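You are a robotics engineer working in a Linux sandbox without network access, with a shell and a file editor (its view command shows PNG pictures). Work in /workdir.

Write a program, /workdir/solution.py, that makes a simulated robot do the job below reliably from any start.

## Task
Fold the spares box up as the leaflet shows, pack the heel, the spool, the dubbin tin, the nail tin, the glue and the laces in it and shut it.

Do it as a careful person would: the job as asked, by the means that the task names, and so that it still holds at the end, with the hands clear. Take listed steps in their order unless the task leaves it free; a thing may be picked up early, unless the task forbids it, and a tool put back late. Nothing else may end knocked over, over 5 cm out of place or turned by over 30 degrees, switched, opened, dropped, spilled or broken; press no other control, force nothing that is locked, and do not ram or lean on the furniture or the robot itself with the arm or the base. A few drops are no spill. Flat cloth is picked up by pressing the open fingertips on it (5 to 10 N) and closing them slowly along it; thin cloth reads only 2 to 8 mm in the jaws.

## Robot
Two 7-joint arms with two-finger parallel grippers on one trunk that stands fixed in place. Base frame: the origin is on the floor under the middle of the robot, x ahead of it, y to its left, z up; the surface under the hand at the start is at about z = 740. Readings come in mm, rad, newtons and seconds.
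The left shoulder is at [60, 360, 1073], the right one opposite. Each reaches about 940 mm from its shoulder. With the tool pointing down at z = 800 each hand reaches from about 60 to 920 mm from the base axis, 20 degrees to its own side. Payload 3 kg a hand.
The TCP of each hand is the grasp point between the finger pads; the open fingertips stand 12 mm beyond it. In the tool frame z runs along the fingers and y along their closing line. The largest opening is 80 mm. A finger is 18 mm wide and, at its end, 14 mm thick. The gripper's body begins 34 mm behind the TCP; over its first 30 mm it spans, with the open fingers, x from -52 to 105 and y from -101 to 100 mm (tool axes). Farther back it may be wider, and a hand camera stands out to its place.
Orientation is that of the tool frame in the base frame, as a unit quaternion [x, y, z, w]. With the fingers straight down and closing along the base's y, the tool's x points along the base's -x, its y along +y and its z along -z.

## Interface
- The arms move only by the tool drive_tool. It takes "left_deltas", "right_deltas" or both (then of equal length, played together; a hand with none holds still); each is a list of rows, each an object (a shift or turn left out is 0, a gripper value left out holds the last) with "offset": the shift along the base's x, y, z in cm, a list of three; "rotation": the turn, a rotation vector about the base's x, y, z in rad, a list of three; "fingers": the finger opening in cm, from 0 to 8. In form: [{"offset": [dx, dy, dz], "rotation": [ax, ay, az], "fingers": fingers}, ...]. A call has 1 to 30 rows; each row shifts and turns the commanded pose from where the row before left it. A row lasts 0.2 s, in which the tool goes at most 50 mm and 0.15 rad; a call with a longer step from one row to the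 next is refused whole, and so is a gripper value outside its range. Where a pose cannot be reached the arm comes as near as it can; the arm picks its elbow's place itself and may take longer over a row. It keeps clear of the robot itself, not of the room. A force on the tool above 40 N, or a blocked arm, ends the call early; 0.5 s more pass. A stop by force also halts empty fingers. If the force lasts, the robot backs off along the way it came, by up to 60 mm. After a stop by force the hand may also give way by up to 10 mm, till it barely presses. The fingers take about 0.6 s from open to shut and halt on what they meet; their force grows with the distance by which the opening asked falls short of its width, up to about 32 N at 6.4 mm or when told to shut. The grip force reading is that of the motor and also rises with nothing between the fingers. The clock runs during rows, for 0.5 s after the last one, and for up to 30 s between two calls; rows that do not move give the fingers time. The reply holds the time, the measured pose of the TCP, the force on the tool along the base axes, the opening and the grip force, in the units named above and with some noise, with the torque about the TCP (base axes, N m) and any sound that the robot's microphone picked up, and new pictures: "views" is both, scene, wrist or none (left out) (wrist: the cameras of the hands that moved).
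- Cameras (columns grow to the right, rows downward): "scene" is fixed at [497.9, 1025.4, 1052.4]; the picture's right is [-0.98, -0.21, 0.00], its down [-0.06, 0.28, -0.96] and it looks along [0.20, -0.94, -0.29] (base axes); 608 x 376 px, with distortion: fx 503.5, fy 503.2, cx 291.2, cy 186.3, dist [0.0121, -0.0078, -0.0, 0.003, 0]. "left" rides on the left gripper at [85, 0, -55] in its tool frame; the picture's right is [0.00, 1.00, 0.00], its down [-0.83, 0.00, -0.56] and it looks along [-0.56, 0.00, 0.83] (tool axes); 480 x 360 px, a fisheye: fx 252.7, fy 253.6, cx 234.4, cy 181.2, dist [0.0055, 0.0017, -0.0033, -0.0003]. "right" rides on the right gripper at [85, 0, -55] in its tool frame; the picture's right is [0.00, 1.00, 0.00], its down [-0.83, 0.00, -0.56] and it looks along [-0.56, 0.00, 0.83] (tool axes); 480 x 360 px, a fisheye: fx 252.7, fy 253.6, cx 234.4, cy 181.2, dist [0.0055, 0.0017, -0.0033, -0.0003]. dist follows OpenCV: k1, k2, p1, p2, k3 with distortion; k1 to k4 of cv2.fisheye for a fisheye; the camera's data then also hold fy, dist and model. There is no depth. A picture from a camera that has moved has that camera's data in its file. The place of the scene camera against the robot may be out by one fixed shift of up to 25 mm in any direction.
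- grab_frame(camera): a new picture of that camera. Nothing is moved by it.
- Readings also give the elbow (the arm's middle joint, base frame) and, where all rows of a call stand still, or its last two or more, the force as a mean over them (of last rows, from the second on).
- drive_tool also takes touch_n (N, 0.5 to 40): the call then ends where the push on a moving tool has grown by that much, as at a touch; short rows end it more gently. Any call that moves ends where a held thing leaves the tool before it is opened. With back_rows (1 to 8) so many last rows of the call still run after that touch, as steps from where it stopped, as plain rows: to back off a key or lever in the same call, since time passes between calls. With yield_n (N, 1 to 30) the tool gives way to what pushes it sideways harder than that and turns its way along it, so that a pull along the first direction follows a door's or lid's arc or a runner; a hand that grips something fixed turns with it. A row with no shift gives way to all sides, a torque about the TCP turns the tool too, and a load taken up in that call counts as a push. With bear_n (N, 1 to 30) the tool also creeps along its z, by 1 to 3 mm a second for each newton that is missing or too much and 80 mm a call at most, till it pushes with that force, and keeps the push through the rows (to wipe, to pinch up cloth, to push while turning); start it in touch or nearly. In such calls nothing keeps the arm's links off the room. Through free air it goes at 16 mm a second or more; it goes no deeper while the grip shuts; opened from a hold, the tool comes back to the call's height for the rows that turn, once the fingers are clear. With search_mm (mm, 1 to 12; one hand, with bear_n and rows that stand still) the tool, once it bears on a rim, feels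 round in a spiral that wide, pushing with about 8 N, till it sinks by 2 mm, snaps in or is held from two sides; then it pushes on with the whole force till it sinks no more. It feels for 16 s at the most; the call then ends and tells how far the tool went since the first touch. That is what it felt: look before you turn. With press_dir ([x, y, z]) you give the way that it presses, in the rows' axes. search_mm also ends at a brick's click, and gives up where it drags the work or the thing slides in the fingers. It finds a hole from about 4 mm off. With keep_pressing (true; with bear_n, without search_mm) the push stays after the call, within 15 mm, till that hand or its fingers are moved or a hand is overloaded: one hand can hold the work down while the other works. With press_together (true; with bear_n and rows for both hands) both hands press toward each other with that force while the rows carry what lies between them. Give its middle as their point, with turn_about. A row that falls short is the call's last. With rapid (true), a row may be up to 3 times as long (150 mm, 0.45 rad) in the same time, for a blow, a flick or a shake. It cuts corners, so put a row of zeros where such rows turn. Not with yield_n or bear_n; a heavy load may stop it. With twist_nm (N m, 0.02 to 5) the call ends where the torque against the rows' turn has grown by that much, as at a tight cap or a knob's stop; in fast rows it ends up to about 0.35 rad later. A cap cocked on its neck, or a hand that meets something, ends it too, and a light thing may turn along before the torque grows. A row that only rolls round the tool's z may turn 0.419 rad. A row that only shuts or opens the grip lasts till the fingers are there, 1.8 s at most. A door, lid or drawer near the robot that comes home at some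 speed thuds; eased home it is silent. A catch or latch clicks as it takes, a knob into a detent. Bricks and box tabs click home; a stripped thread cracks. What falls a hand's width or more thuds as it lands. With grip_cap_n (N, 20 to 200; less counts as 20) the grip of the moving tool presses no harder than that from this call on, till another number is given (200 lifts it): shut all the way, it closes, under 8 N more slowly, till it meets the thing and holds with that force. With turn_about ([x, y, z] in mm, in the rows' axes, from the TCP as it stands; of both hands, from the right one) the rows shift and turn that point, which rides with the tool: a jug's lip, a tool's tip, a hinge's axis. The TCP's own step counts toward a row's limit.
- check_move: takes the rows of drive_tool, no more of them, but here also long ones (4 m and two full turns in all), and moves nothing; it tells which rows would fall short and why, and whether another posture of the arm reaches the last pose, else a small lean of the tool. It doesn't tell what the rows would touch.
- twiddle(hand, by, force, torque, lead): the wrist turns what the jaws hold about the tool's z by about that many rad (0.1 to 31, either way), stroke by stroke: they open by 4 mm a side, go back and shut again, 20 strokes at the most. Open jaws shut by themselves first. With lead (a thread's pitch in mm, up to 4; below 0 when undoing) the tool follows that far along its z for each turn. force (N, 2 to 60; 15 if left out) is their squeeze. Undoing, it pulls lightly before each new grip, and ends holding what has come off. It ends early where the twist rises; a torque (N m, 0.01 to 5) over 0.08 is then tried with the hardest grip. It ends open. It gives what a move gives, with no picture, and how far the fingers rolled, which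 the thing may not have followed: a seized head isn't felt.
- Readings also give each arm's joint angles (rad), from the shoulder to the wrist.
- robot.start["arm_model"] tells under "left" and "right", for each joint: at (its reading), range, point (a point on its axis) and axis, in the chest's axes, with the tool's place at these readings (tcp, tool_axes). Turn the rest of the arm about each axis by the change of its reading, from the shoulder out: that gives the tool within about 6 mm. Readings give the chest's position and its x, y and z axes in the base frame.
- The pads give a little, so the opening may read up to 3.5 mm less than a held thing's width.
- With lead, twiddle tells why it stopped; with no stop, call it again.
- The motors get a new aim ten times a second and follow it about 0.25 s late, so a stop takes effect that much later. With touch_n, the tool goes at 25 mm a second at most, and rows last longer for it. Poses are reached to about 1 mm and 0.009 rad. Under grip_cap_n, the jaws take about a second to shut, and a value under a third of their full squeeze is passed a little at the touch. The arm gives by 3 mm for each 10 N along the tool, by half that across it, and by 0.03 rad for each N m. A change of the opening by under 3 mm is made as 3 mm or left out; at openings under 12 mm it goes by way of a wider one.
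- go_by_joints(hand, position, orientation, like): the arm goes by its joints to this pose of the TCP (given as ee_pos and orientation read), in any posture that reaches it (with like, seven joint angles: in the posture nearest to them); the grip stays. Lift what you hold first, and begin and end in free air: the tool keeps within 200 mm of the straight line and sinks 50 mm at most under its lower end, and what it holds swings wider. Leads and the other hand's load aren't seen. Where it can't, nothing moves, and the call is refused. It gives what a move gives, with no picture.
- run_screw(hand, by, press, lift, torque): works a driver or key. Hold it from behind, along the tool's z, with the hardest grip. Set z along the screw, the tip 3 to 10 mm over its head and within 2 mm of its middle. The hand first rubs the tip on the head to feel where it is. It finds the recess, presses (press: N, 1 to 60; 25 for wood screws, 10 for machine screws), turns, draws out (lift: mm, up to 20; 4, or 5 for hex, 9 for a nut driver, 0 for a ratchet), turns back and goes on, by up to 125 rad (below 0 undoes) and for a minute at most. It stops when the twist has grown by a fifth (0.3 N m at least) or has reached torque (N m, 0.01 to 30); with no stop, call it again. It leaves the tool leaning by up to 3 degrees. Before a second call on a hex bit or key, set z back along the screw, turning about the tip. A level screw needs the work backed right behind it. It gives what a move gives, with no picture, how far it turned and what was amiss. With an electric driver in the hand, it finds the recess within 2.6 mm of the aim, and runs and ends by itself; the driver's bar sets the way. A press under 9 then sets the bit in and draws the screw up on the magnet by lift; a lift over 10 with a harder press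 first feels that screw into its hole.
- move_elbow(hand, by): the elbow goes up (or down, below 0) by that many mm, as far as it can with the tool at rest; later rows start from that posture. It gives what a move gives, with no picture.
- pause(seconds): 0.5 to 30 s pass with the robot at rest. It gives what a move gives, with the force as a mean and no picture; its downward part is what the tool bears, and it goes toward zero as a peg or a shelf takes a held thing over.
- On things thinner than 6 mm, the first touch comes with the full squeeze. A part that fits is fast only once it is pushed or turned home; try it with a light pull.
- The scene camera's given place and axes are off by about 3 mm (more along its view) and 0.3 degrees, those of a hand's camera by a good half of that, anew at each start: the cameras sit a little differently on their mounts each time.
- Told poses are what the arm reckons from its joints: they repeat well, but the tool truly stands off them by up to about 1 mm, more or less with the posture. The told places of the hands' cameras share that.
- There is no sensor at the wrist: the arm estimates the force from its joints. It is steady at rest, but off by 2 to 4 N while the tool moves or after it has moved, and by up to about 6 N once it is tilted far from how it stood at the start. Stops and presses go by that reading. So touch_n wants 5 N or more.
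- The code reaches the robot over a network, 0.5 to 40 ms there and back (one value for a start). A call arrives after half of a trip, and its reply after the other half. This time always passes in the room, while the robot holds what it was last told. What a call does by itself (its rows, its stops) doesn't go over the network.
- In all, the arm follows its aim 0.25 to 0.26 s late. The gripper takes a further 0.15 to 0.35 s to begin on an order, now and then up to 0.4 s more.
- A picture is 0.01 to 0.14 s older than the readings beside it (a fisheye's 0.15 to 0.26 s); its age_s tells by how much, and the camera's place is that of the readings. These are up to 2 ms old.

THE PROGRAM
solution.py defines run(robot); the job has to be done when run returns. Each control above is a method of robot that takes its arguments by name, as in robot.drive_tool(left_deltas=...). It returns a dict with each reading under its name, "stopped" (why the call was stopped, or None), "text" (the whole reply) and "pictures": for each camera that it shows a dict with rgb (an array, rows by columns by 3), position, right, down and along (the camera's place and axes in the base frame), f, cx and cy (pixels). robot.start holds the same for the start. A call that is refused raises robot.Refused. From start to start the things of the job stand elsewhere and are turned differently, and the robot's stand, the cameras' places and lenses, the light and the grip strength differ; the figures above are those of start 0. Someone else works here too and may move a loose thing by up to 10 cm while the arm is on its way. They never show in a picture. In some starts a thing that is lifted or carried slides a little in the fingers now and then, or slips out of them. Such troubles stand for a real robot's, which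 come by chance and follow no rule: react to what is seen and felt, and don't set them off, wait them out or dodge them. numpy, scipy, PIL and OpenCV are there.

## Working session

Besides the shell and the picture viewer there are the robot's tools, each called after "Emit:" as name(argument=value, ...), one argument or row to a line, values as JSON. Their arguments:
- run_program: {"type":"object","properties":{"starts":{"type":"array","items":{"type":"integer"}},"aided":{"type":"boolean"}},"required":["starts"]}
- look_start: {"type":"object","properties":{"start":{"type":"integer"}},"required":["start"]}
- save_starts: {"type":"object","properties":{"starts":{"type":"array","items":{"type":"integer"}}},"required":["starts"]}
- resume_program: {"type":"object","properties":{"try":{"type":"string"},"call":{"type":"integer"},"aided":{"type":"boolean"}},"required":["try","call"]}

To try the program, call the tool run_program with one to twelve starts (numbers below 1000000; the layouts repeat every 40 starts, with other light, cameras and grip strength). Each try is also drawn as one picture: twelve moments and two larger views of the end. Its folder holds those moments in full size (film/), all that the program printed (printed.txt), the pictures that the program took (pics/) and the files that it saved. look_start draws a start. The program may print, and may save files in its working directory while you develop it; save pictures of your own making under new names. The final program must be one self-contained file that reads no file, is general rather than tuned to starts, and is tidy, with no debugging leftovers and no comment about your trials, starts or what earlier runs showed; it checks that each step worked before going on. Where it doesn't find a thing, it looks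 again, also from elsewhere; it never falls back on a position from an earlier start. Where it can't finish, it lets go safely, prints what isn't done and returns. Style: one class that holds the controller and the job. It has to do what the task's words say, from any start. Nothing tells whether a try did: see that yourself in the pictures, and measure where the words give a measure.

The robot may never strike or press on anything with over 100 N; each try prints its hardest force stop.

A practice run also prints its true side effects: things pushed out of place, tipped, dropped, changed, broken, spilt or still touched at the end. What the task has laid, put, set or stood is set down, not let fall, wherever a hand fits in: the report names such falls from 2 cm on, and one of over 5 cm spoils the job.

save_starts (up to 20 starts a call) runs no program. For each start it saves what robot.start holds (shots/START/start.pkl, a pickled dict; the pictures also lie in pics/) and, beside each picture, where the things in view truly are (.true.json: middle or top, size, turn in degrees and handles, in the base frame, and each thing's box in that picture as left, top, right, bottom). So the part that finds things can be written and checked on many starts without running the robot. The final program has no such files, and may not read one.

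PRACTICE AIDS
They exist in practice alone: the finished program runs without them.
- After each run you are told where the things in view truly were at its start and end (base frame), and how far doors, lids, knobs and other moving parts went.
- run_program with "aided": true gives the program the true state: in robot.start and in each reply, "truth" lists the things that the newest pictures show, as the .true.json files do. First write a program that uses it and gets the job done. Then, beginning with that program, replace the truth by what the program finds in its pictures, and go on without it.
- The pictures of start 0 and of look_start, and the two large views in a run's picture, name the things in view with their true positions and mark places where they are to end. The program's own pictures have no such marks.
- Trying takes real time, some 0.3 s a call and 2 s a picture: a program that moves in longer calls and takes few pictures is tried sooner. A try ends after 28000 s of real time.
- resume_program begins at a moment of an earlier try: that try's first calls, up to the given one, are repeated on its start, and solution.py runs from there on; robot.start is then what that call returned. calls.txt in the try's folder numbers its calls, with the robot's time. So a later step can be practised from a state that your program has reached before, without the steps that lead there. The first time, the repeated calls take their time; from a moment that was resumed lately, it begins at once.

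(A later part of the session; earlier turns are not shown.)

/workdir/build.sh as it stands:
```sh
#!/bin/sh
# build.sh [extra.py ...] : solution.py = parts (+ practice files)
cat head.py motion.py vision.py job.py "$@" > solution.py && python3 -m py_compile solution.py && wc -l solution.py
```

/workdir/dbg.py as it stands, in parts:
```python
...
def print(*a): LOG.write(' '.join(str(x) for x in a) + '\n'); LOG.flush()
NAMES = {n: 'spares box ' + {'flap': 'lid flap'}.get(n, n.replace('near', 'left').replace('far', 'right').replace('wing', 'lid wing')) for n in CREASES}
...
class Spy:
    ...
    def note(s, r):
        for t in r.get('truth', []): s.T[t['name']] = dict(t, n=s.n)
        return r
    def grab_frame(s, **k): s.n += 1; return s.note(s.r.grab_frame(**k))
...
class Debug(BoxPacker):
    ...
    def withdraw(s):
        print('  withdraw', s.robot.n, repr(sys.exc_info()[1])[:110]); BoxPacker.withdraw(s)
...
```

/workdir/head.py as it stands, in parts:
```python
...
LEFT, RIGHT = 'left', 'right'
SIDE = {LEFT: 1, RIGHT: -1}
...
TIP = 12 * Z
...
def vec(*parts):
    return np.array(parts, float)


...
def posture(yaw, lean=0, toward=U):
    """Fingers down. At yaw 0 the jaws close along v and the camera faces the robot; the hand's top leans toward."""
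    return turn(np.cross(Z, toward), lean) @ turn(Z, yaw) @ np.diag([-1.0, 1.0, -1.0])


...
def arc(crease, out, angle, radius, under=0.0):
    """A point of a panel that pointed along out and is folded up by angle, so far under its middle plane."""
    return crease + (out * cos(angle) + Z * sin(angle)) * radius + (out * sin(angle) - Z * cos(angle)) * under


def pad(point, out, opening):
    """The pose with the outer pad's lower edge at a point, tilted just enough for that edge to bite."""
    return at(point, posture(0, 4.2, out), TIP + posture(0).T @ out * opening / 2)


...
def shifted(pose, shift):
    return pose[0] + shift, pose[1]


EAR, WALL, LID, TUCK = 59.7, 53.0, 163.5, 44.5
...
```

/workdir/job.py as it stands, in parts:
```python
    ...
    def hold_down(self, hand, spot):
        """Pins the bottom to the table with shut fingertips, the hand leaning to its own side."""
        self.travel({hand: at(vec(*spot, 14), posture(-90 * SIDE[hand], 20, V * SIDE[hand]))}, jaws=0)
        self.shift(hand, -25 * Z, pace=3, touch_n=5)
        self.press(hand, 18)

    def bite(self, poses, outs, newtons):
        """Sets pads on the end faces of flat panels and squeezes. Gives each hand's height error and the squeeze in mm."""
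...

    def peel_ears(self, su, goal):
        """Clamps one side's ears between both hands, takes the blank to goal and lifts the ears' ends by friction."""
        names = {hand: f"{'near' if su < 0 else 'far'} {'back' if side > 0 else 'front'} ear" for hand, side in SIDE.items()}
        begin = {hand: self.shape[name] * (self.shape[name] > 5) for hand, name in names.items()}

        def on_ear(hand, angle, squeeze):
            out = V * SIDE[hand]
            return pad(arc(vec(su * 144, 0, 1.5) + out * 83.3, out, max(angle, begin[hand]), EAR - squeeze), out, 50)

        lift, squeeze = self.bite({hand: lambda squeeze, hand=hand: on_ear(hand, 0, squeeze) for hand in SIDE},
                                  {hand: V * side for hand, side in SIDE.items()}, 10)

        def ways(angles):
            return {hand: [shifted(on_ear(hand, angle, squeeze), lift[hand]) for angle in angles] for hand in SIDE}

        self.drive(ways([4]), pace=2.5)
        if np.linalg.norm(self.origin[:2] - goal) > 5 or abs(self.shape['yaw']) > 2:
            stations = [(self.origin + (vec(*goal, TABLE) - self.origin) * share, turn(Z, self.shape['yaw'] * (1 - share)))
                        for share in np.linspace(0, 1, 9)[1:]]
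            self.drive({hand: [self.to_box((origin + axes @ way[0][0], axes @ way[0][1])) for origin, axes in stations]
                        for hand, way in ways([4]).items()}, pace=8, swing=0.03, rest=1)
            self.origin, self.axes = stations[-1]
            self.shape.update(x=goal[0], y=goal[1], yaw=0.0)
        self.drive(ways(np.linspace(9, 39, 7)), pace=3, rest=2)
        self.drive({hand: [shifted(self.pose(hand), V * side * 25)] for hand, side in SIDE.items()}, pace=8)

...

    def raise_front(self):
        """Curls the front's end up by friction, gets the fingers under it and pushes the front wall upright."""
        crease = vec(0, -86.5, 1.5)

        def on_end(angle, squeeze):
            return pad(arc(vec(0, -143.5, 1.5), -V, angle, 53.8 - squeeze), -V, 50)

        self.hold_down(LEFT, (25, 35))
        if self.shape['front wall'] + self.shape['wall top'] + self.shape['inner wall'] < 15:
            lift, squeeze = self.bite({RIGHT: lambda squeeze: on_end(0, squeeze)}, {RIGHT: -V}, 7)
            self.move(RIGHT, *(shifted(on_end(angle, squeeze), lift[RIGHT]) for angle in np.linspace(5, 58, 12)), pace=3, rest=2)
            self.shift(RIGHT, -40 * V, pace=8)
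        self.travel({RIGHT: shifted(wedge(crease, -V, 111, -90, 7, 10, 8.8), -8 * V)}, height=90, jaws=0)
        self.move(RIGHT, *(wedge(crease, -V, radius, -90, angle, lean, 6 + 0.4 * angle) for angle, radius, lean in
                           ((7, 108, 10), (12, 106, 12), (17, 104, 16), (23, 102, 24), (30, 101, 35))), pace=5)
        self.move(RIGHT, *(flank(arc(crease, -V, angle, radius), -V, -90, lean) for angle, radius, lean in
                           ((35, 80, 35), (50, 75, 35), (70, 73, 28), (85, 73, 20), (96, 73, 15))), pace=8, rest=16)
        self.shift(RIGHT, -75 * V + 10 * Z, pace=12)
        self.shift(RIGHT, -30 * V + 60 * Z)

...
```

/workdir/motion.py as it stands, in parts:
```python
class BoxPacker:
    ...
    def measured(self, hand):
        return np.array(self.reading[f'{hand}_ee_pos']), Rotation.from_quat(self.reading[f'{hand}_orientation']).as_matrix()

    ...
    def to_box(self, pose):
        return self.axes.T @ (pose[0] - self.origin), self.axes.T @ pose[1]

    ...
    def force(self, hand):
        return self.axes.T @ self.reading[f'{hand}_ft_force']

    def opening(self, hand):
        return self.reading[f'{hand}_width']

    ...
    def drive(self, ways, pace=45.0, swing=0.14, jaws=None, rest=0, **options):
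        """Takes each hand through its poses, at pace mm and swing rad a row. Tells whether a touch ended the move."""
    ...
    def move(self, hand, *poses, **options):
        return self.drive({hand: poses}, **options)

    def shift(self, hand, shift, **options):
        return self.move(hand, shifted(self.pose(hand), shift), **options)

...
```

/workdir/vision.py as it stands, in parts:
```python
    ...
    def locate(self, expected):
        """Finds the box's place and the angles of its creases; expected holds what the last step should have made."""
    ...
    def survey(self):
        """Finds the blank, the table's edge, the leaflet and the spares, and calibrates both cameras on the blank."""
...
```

View /workdir/runs/057_start20/film.png

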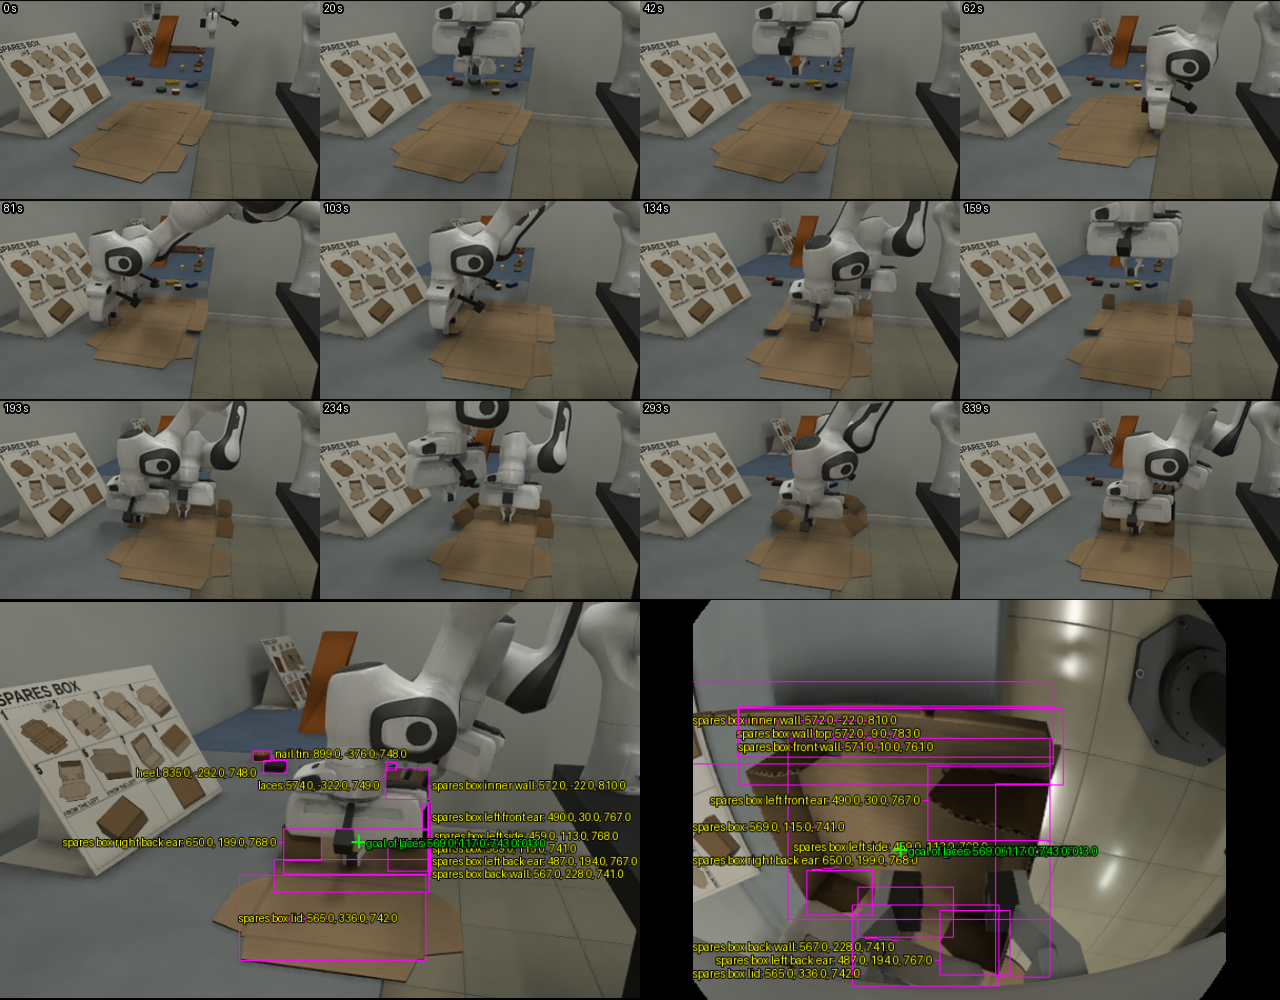

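```bash
cd /workdir && for s in 0 20 35 29 32; do echo "== $s"; grep -E "bite:8(09|14)|peel_ears|raise_front" runs/057_start$s/trace.txt | sed 's/stopped in row//; s/: the force on the tool.*/ TOUCH/; s/\.\]/]/g; s/\. / /g; s/  */ /g' | python3 -c "
import sys,re
L=[l.strip() for l in sys.stdin]
for i,l in enumerate(L):
    tag=l.split()[2]; nxt=L[i+1].split()[2] if i+1<len(L) else ''
    if tag=='bite:814' and nxt==tag: continue
    if 'raise_front' in tag and not any('bite' in x for x in L[i-1:i]): continue
    if 'peel' in tag and 'peel' not in nxt: continue
    if 'peel' in tag and i+2<len(L) and 'peel' in L[i+2] and 'peel' in L[i-1]: continue
    l=re.sub(r'\[ ?\S+ (\S+) (\S+) ?\] F\[ ?\S+ (\S+) (\S+) ?\]',r'v\1 z\2 F\3,\4',l); l=l.split(' ',2); print(l[0],l[2].replace('(left hand)','').replace('(right hand)',''))
" | awk '{printf "%s%s", $0, ($2 ~ /bite:809/ ? " ; " : "\n")}' | sed 's/bite:809 //g; s/peel_ears//; s/raise_front//' | cut -c1-190; done 2>&1 | head -120
```

```text
== 0
76 l v125 z14.8 F-0,2 w49.8 5  TOUCH ; 77 r v-123.9 z15.3 F3,-2 w50.1 5  TOUCH ; 82 bite:814 l v117.7 z14.9 F9,0 w51.2 | r v-118.3 z15.4 F-9,2 w51.5
83 :836 l v117.4 z18.7 F8,0 w51.0 | r v-118.1 z17.2 F-7,-2 w51.5
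85 :844 l v101.9 z49.3 F-1,1 w49.8 | r v-102.1 z49.5 F2,-1 w50.1
91 l v122.3 z19 F-1,3 w49.8 ; 92 r v-123.1 z22.3 F1,-1 w49.6 5  TOUCH ; 96 bite:814 l v117.5 z20 F9,3 w51.2 | r v-118.1 z20.4 F-7,-1 w51.0
97 :836 l v117.5 z20 F9,3 w51.2 | r v-118.1 z20.4 F-7,-1 w51.0
98 :844 l v102.1 z48.4 F-1,2 w49.8 | r v-102.2 z50.3 F1,-2 w49.6
104 l v121.8 z22.4 F-2,4 w49.6 ; 105 r v-122.3 z20.5 F1,-4 w49.8 ; 109 bite:814 l v116.4 z23.1 F8,4 w51.0 | r v-118.7 z20.6 F-8,0 w51.2
110 :836 l v116.4 z23.1 F8,4 w51.0 | r v-118.7 z20.6 F-8,0 w51.2
111 :844 l v101.4 z49.6 F-3,2 w49.6 | r v-102.2 z49.4 F2,-2 w49.8
117 l v122 z15 F-1,4 w50.1 5  TOUCH ; 118 r v-122.6 z15.2 F2,-2 w49.6 5  TOUCH ; 123 bite:814 l v118.5 z14.8 F7,3 w51.5 | r v-117.4 z14.9 F-8,-1 w51.0
124 :836 l v118.2 z18.1 F6,2 w51.5 | r v-117.3 z17.7 F-10,-0 w51.0
126 :844 l v105.9 z51.5 F7,8 w51.5 | r v-104.6 z52 F-8,4 w51.0
199 r v-177 z15.6 F1,-2 w49.8 5  TOUCH ; 202 bite:814 r v-172.8 z15.6 F-4,-1 w50.4
203 :897 r v-146.5 z58.6 F-0,-0 w49.8
220 r v-177.3 z15.4 F-0,-2 w50.4 5  TOUCH ; 224 bite:814 r v-171.9 z15.1 F-6,-1 w51.5
225 :897 r v-146.1 z57.4 F2,-3 w50.4
242 r v-176.9 z15.5 F0,-1 w50.4 5  TOUCH ; 246 bite:814 r v-171.8 z15.2 F-6,-0 w51.2
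247 :897 r v-150 z59.4 F-7,2 w51.5
== 20
37 l v123.9 z15.4 F0,-0 w49.6 5  TOUCH ; 38 r v-122.3 z13.1 F-3,1 w50.0 ; 42 bite:814 l v118.8 z15.4 F9,0 w50.7 | r v-117.9 z13.4 F-12,0 w50.7
43 :836 l v118.3 z19.5 F8,1 w50.7 | r v-117.7 z16 F-11,-3 w51.1
45 :844 l v102.3 z50.8 F0,-1 w49.6 | r v-101.8 z48.8 F-2,-2 w50.0
51 l v123.3 z15.3 F1,1 w50.0 5  TOUCH ; 52 r v-122.1 z15.2 F-2,1 w50.0 5  TOUCH ; 57 bite:814 l v118.8 z15.3 F9,2 w51.1 | r v-117.5 z15.3 F-10,1 w51.1
58 :836 l v118.6 z18.8 F9,1 w51.1 | r v-117.3 z19 F-11,-2 w51.1
60 :844 l v100.5 z49.2 F0,-0 w50.0 | r v-100.9 z49.3 F-1,-2 w50.0
66 l v122.3 z21.4 F0,2 w50.3 ; 67 r v-122.1 z20.1 F-0,-1 w50.0 ; 72 bite:814 l v117.7 z22 F8,1 w51.4 | r v-117.7 z19.7 F-9,-0 w51.1
73 :836 l v117.7 z21.9 F8,1 w51.4 | r v-117.7 z19.8 F-9,-0 w51.1
74 :844 l v102.5 z48.4 F4,1 w50.7 | r v-103.5 z48.6 F-5,-0 w50.3
147 r v-177.8 z15 F-0,-1 w50.0 5  TOUCH ; 151 bite:814 r v-173.1 z14.8 F-8,0 w50.7
152 :897 r v-149.2 z59.6 F-10,3 w50.7
== 35
63 l v123.4 z13.5 F-1,2 w50.5 5  TOUCH ; 64 r v-125.2 z14.5 F-4,-2 w50.5 5  TOUCH ; 69 bite:814 l v116.7 z13.9 F8,3 w52.5 | r v-117.8 z15.3 F-12,0 w52.2
70 :836 l v116.4 z17.1 F8,1 w52.2 | r v-118.1 z18.5 F-11,-1 w52.2
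72 :844 l v105.3 z50.8 F10,7 w52.5 | r v-105.1 z51.2 F-15,5 w52.5
78 l v122.5 z15.1 F1,1 w50.0 5  TOUCH ; 79 r v-124 z15 F-1,-1 w50.0 5  TOUCH ; 84 bite:814 l v117.9 z15.4 F9,2 w51.8 | r v-117.4 z15.2 F-11,-0 w51.8
85 :836 l v117.5 z18.5 F8,2 w51.8 | r v-117.9 z18.3 F-9,-2 w51.5
87 :844 l v101.4 z49.1 F0,1 w50.0 | r v-99.9 z49 F-2,-0 w50.0
93 l v123.2 z18.2 F1,2 w50.5 ; 94 r v-123.2 z15 F-1,-1 w49.5 5  TOUCH ; 100 bite:814 l v117.3 z19.6 F11,3 w52.5 | r v-117.4 z14.7 F-10,-2 w51.5
101 :836 l v117.2 z19.4 F11,4 w52.5 | r v-117.4 z17.7 F-10,-3 w51.5
102 :844 l v104.5 z50.5 F7,6 w51.8 | r v-102.8 z50.8 F-8,1 w50.5
175 r v-177.1 z15.3 F-3,-0 w50.5 5  TOUCH ; 179 bite:814 r v-171.2 z15.6 F-8,-1 w51.5
180 :897 r v-146.3 z57.7 F-1,-3 w50.5
197 r v-176.6 z15.1 F-1,-1 w49.8 5  TOUCH ; 201 bite:814 r v-171.6 z14.9 F-7,-1 w50.8
202 :897 r v-145.9 z57.8 F-3,-2 w49.8
219 r v-177.3 z15.1 F-2,-2 w50.2 5  TOUCH ; 223 bite:814 r v-171 z15 F-7,-1 w51.5
224 :897 r v-145.4 z57.5 F-4,-2 w50.2
== 29
63 l v124.3 z15.3 F1,-1 w50.5 5  TOUCH ; 64 r v-122.9 z12.9 F0,3 w49.5 ; 67 bite:814 l v118.4 z16.2 F11,-2 w51.5 | r v-117.9 z13.3 F-10,4 w50.8
68 :836 l v118.2 z20.2 F9,-2 w51.5 | r v-117.7 z15.6 F-8,1 w50.8
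71 :844 l v102.8 z50.4 F1,-2 w50.5 | r v-103.1 z48.9 F-1,0 w49.8
77 l v122.2 z15.9 F0,-2 w50.2 5  TOUCH ; 78 r v-123.3 z14.4 F1,1 w49.8 5  TOUCH ; 83 bite:814 l v118.5 z16.2 F10,-1 w51.2 | r v-117.4 z14.4 F-9,2 w50.8
84 :836 l v118.4 z19.3 F9,-0 w51.0 | r v-117.3 z17.8 F-7,-0 w50.8
86 :844 l v105.4 z52.1 F7,4 w51.0 | r v-104.7 z52.3 F-8,7 w50.8
159 r v-179.4 z14.9 F-0,0 w49.8 5  TOUCH ; 165 bite:814 r v-172.2 z14.8 F-8,3 w50.8
166 :897 r v-145.6 z55.9 F3,-1 w49.8
183 r v-177 z15 F1,0 w49.5 5  TOUCH ; 187 bite:814 r v-172.6 z14.6 F-5,-0 w50.2
188 :897 r v-149.5 z58.6 F-7,4 w50.2
== 32
76 l v122.5 z15.1 F0,-0 w49.8 5  TOUCH ; 77 r v-124.1 z14.8 F1,0 w50.2 5  TOUCH ; 81 bite:814 l v118.6 z16.3 F10,1 w51.0 | r v-117.3 z14.4 F-9,2 w51.5
82 :836 l v118.8 z20.3 F10,1 w51.0 | r v-116.8 z16.3 F-8,-1 w51.2
85 :844 l v105.4 z51.8 F9,5 w51.0 | r v-105.6 z51.3 F-10,7 w51.2
91 l v123 z15 F-1,1 w50.0 5  TOUCH ; 92 r v-121.2 z14.7 F-1,1 w49.5 5  TOUCH ; 97 bite:814 l v118 z14.9 F9,-0 w51.0 | r v-118.3 z14.8 F-9,4 w50.5
98 :836 l v117.7 z18.7 F9,-2 w51.0 | r v-118.3 z17.9 F-9,2 w50.8
100 :844 l v105.1 z52 F11,6 w51.0 | r v-105.4 z51.6 F-9,7 w50.5
173 r v-177.8 z15.3 F0,2 w49.8 5  TOUCH ; 177 bite:814 r v-171.7 z15 F-7,1 w50.5
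178 :897 r v-150.1 z59.4 F-9,2 w50.8
```

```bash
cd /workdir
cat > x1.py <<'E'

import os
def run(robot):
    spy = Spy(robot); s = spy.job = Debug(spy)
    def T(*names): return ' '.join('%.1f' % spy.T[NAMES[n]]['now'] if NAMES[n] in spy.T else '?' for n in names)
    try:
        s.survey(); k = int(abs(s.mount[LEFT][0]) * 1e6) % 2; print('variant', k, os.getcwd())
        def on_end(angle, squeeze): return pad(arc(vec(0, -143.5, 1.5), -V, angle, 53.8 - squeeze), -V, 50)
        s.hold_down(LEFT, (25, 35))
        lift, squeeze = s.bite({RIGHT: lambda squeeze: on_end(0, squeeze)}, {RIGHT: -V}, 7)
        robot.grab_frame(camera='right')
        print('lift', lift, 'squeeze', squeeze)
        for a in range(0, 59, 4):
            s.move(RIGHT, shifted(on_end(a, squeeze), lift[RIGHT]), pace=3, rest=2); spy.note(s.reading)
            p, ax = s.to_box(s.measured(RIGHT)); e = p + ax @ (TIP + posture(0).T @ -V * s.opening(RIGHT) / 2)
            print('X', a, e[1:], s.force(RIGHT)[1:], s.force(LEFT)[1:], s.opening(RIGHT), T('front wall', 'wall top', 'inner wall'), [spy.T[n]['centre'][1:] for n in ('spares box inner wall',) if n in spy.T], s.to_box(s.measured(LEFT))[0][1])
        s.shift(RIGHT, -40 * V, pace=8); s.withdraw(); s.locate({})
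        su = 1; goal = s.origin[:2]
        def on_ear(hand, angle, squeeze):
            out = V * SIDE[hand]
            return pad(arc(vec(su * 144, 0, 1.5) + out * 83.3, out, angle, EAR - squeeze), out, 50)
        lift, squeeze = s.bite({hand: lambda squeeze, hand=hand: on_ear(hand, 0, squeeze) for hand in SIDE}, {hand: V * side for hand, side in SIDE.items()}, 10 + 6 * k)
        robot.grab_frame(camera='scene')
        print('lift', lift, 'squeeze', squeeze)
        for a in range(0, 40, 3):
            s.drive({h: [shifted(on_ear(h, a, squeeze), lift[h])] for h in SIDE}, pace=3, rest=2); spy.note(s.reading)
            E = []
            for h in SIDE:
                p, ax = s.to_box(s.measured(h)); E.append((p + ax @ (TIP + posture(0).T @ (V * SIDE[h]) * s.opening(h) / 2))[1:])
            print('Y', a, *E, s.force(LEFT)[1:], s.force(RIGHT)[1:], T('far back ear', 'far front ear', 'far side'))
    except Exception: print(traceback.format_exc())
E
./build.sh dbg.py x1.py
```

```text
1182 solution.py
```

Emit:
run_program(
  starts=[25,65,105],
  aided=true,
)

```text
start 25: the program ran to its end; ended at 72 s after 51 calls; force stops 0; side effects: spares box right front ear is still touched; spares box right back ear is still touched; picture: runs/058_start25/film.png
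truly, at the start (base frame, mm): spares box middle [547.0, 175.0, 741.0], turned 4.0 degrees; heel middle [661.0, -84.0, 748.0], turned -75.0 degrees; spares box inside top [547.0, 176.0, 743.0], turned 4.0 degrees; spool middle [450.0, -274.0, 751.0], turned -110.0 degrees; dubbin tin middle [614.0, -225.0, 748.0], turned 166.0 degrees; nail tin middle [803.0, -208.0, 748.0], turned -138.0 degrees; glue middle [492.0, -135.0, 749.0], turned 87.0 degrees; laces middle [698.0, -216.0, 749.0], turned -7.0 degrees; spares box right side middle [685.0, 185.0, 741.0], turned to 0.0 degrees (shut 90.0, open 0.0); spares box right front ear middle [693.0, 73.0, 741.0], turned to -0.0 degrees (shut 90.0, open 0.0); spares box front wall middle [555.0, 62.0, 741.0], turned to -0.0 degrees (shut 90.0, open 0.0); spares box wall top middle [558.0, 32.0, 741.0], turned to -0.0 degrees (shut 90.0, open 0.0); spares box inner wall middle [560.0, 3.0, 741.0], turned to -0.0 degrees (shut 90.0, open 0.0); spares box right back ear middle [676.0, 297.0, 741.0], turned to 0.0 degrees (shut 90.0, open 0.0); leaflet middle [904.0, 130.0, 873.0], turned -90.0 degrees; spares box back wall middle [538.0, 287.0, 741.0], turned to -0.0 degrees (shut 90.0, open 0.0)
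truly, at the end (base frame, mm): spares box middle [549.0, 176.0, 742.0], turned 5.0 degrees; heel middle [661.0, -84.0, 748.0], turned -75.0 degrees; spares box inside top [549.0, 178.0, 743.0], turned 5.0 degrees; spool middle [450.0, -274.0, 751.0], turned -110.0 degrees; dubbin tin middle [614.0, -225.0, 748.0], turned 166.0 degrees; nail tin middle [803.0, -208.0, 748.0], turned -138.0 degrees; glue middle [492.0, -135.0, 749.0], turned 87.0 degrees; laces middle [698.0, -216.0, 749.0], turned -7.0 degrees; spares box right back ear middle [678.0, 299.0, 741.0], turned to -0.0 degrees (shut 90.0, open 0.0); spares box right front ear middle [696.0, 75.0, 741.0], turned to -0.0 degrees (shut 90.0, open 0.0); spares box right lid wing middle [659.0, 410.0, 742.0], turned to 0.0 degrees (shut 90.0, open 0.0); spares box right side middle [687.0, 187.0, 741.0], turned to -0.0 degrees (shut 90.0, open 0.0); spares box back wall middle [540.0, 289.0, 742.0], turned to -0.0 degrees (shut 90.0, open 0.0); spares box front wall middle [558.0, 63.0, 742.0], turned to 0.4 degrees (shut 90.0, open 0.0); spares box wall top middle [561.0, 33.0, 742.0], turned to -0.4 degrees (shut 90.0, open 0.0); spares box inner wall middle [563.0, 4.0, 742.0], turned to -0.4 degrees (shut 90.0, open 0.0)
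truly, parts that move: spares box right side turns from 90 (shut) to 0 (open) degrees: 0 at the start, 0 to 0 on the way, -0 at the end; spares box right front ear turns from 90 (shut) to 0 (open) degrees: -0 at the start, -0 to -0 on the way, -0 at the end; spares box front wall turns from 90 (shut) to 0 (open) degrees: -0 at the start, -0 to 7.2 on the way, 0.4 at the end; spares box wall top turns from 90 (shut) to 0 (open) degrees: -0 at the start, -0.4 to 10.4 on the way, -0.4 at the end; spares box inner wall turns from 90 (shut) to 0 (open) degrees: -0 at the start, -0.4 to 9.9 on the way, -0.4 at the end; spares box right back ear turns from 90 (shut) to 0 (open) degrees: 0 at the start, 0 to 0.1 on the way, -0 at the end; spares box back wall turns from 90 (shut) to 0 (open) degrees: -0 at the start, -0 to -0 on the way, -0 at the end; spares box left back ear turns from 90 (shut) to 0 (open) degrees: 0 at the start, 0 to 0 on the way, 0 at the end

start 65: the program ran to its end; ended at 86 s after 65 calls; force stops 0; side effects: spares box right front ear is still touched; spares box right back ear is still touched; picture: runs/058_start65/film.png
truly, at the start (base frame, mm): spares box middle [547.0, 174.0, 741.0], turned 4.0 degrees; heel middle [661.0, -84.0, 748.0], turned -75.0 degrees; spares box inside top [547.0, 176.0, 743.0], turned 4.0 degrees; spool middle [450.0, -274.0, 751.0], turned -111.0 degrees; dubbin tin middle [614.0, -225.0, 748.0], turned 166.0 degrees; nail tin middle [803.0, -208.0, 748.0], turned -138.0 degrees; glue middle [492.0, -135.0, 749.0], turned 87.0 degrees; laces middle [698.0, -216.0, 749.0], turned -7.0 degrees; spares box right side middle [685.0, 185.0, 741.0], turned to 0.0 degrees (shut 90.0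, open 0.0); spares box right front ear middle [693.0, 73.0, 741.0], turned to -0.0 degrees (shut 90.0, open 0.0); spares box front wall middle [555.0, 61.0, 741.0], turned to -0.0 degrees (shut 90.0, open 0.0); spares box wall top middle [558.0, 32.0, 741.0], turned to -0.0 degrees (shut 90.0, open 0.0); spares box right back ear middle [676.0, 297.0, 741.0], turned to 0.0 degrees (shut 90.0, open 0.0); spares box inner wall middle [560.0, 2.0, 741.0], turned to -0.0 degrees (shut 90.0, open 0.0); spares box back wall middle [538.0, 287.0, 741.0], turned to -0.0 degrees (shut 90.0, open 0.0); leaflet middle [904.0, 130.0, 873.0], turned -90.0 degrees
truly, at the end (base frame, mm): spares box middle [549.0, 177.0, 741.0], turned 4.0 degrees; heel middle [661.0, -84.0, 748.0], turned -75.0 degrees; spares box inside top [549.0, 179.0, 743.0], turned 4.0 degrees; spool middle [450.0, -274.0, 751.0], turned -111.0 degrees; dubbin tin middle [614.0, -225.0, 748.0], turned 166.0 degrees; nail tin middle [803.0, -208.0, 748.0], turned -138.0 degrees; glue middle [492.0, -135.0, 749.0], turned 87.0 degrees; laces middle [698.0, -216.0, 749.0], turned -7.0 degrees; spares box right front ear middle [695.0, 82.0, 759.0], turned to 37.4 degrees (shut 90.0, open 0.0); spares box right back ear middle [678.0, 294.0, 759.0], turned to 37.3 degrees (shut 90.0, open 0.0); spares box right side middle [687.0, 188.0, 741.0], turned to -0.1 degrees (shut 90.0, open 0.0); spares box right lid wing middle [659.0, 411.0, 741.0], turned to 0.0 degrees (shut 90.0, open 0.0); spares box front wall middle [558.0, 64.0, 742.0], turned to 0.0 degrees (shut 90.0, open 0.0); spares box back wall middle [540.0, 290.0, 741.0], turned to 0.0 degrees (shut 90.0, open 0.0); spares box wall top middle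 [560.0, 35.0, 742.0], turned to 10.3 degrees (shut 90.0, open 0.0); spares box inner wall middle [562.0, 6.0, 748.0], turned to 1.9 degrees (shut 90.0, open 0.0)
truly, parts that move: spares box right side turns from 90 (shut) to 0 (open) degrees: 0 at the start, -0.1 to 0 on the way, -0.1 at the end; spares box right front ear turns from 90 (shut) to 0 (open) degrees: -0 at the start, -0 to 37.4 on the way, 37.4 at the end; spares box front wall turns from 90 (shut) to 0 (open) degrees: -0 at the start, -0 to 6.6 on the way, 0 at the end; spares box wall top turns from 90 (shut) to 0 (open) degrees: -0 at the start, -0 to 30.9 on the way, 10.3 at the end; spares box right back ear turns from 90 (shut) to 0 (open) degrees: 0 at the start, 0 to 37.3 on the way, 37.3 at the end; spares box inner wall turns from 90 (shut) to 0 (open) degrees: -0 at the start, -0 to 15.9 on the way, 1.9 at the end; spares box back wall turns from 90 (shut) to 0 (open) degrees: -0 at the start, -0 to 0.1 on the way, 0 at the end; spares box left back ear turns from 90 (shut) to 0 (open) degrees: 0 at the start, 0 to 0 on the way, 0 at the end

start 105: the program ran to its end; ended at 31 s after 21 calls; force stops 1, the hardest at 40 N; side effects: spares box is still touched; picture: runs/058_start105/film.png
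truly, at the start (base frame, mm): spares box middle [547.0, 175.0, 741.0], turned 4.0 degrees; heel middle [661.0, -84.0, 748.0], turned -75.0 degrees; spares box inside top [547.0, 176.0, 743.0], turned 4.0 degrees; spool middle [450.0, -274.0, 751.0], turned -110.0 degrees; dubbin tin middle [614.0, -225.0, 748.0], turned 166.0 degrees; nail tin middle [803.0, -208.0, 748.0], turned -138.0 degrees; glue middle [492.0, -135.0, 749.0], turned 87.0 degrees; laces middle [698.0, -216.0, 749.0], turned -7.0 degrees; spares box right side middle [685.0, 185.0, 741.0], turned to 0.0 degrees (shut 90.0, open 0.0); spares box back wall middle [538.0, 287.0, 741.0], turned to -0.0 degrees (shut 90.0, open 0.0); spares box front wall middle [555.0, 62.0, 741.0], turned to -0.0 degrees (shut 90.0, open 0.0); spares box right back ear middle [676.0, 297.0, 741.0], turned to 0.0 degrees (shut 90.0, open 0.0); spares box right front ear middle [693.0, 73.0, 741.0], turned to -0.0 degrees (shut 90.0, open 0.0); spares box wall top middle [558.0, 32.0, 741.0], turned to -0.0 degrees (shut 90.0, open 0.0); spares box left side middle [409.0, 164.0, 741.0], turned to 0.0 degrees (shut 90.0, open 0.0); spares box inner wall middle [560.0, 3.0, 741.0], turned to -0.0 degrees (shut 90.0, open 0.0)
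truly, at the end (base frame, mm): spares box middle [548.0, 177.0, 741.0], turned 4.0 degrees; heel middle [661.0, -84.0, 748.0], turned -75.0 degrees; spares box inside top [547.0, 179.0, 743.0], turned 4.0 degrees; spool middle [450.0, -274.0, 751.0], turned -110.0 degrees; dubbin tin middle [614.0, -225.0, 748.0], turned 166.0 degrees; nail tin middle [803.0, -208.0, 748.0], turned -138.0 degrees; glue middle [492.0, -135.0, 749.0], turned 87.0 degrees; laces middle [698.0, -216.0, 749.0], turned -7.0 degrees; spares box inner wall middle [560.0, 5.0, 742.0], turned to 0.6 degrees (shut 90.0, open 0.0); spares box wall top middle [558.0, 34.0, 742.0], turned to 0.4 degrees (shut 90.0, open 0.0); spares box front wall middle [556.0, 64.0, 742.0], turned to 0.2 degrees (shut 90.0, open 0.0); spares box back wall middle [539.0, 290.0, 741.0], turned to 0.0 degrees (shut 90.0, open 0.0); spares box right side middle [685.0, 187.0, 742.0], turned to 0.1 degrees (shut 90.0, open 0.0); spares box right back ear middle [677.0, 299.0, 742.0], turned to 0.1 degrees (shut 90.0, open 0.0); spares box left front ear middle [418.0, 54.0, 742.0], turned to 0.0 degrees (shut 90.0, open 0.0); spares box right front ear middle [694.0, 75.0, 742.0], turned to -0.0 degrees (shut 90.0, open 0.0)
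truly, parts that move: spares box right side turns from 90 (shut) to 0 (open) degrees: 0 at the start, 0 to 0.1 on the way, 0.1 at the end; spares box back wall turns from 90 (shut) to 0 (open) degrees: -0 at the start, -0 to 0.1 on the way, 0 at the end; spares box front wall turns from 90 (shut) to 0 (open) degrees: -0 at the start, -0 to 4.9 on the way, 0.2 at the end; spares box right back ear turns from 90 (shut) to 0 (open) degrees: 0 at the start, 0 to 0.1 on the way, 0.1 at the end; spares box right front ear turns from 90 (shut) to 0 (open) degrees: -0 at the start, -0 to -0 on the way, -0 at the end; spares box wall top turns from 90 (shut) to 0 (open) degrees: -0 at the start, -0 to 4.4 on the way, 0.4 at the end; spares box left side turns from 90 (shut) to 0 (open) degrees: 0 at the start, 0 to 0 on the way, 0 at the end; spares box inner wall turns from 90 (shut) to 0 (open) degrees: -0 at the start, -0 to 3.9 on the way, 0.6 at the end
```

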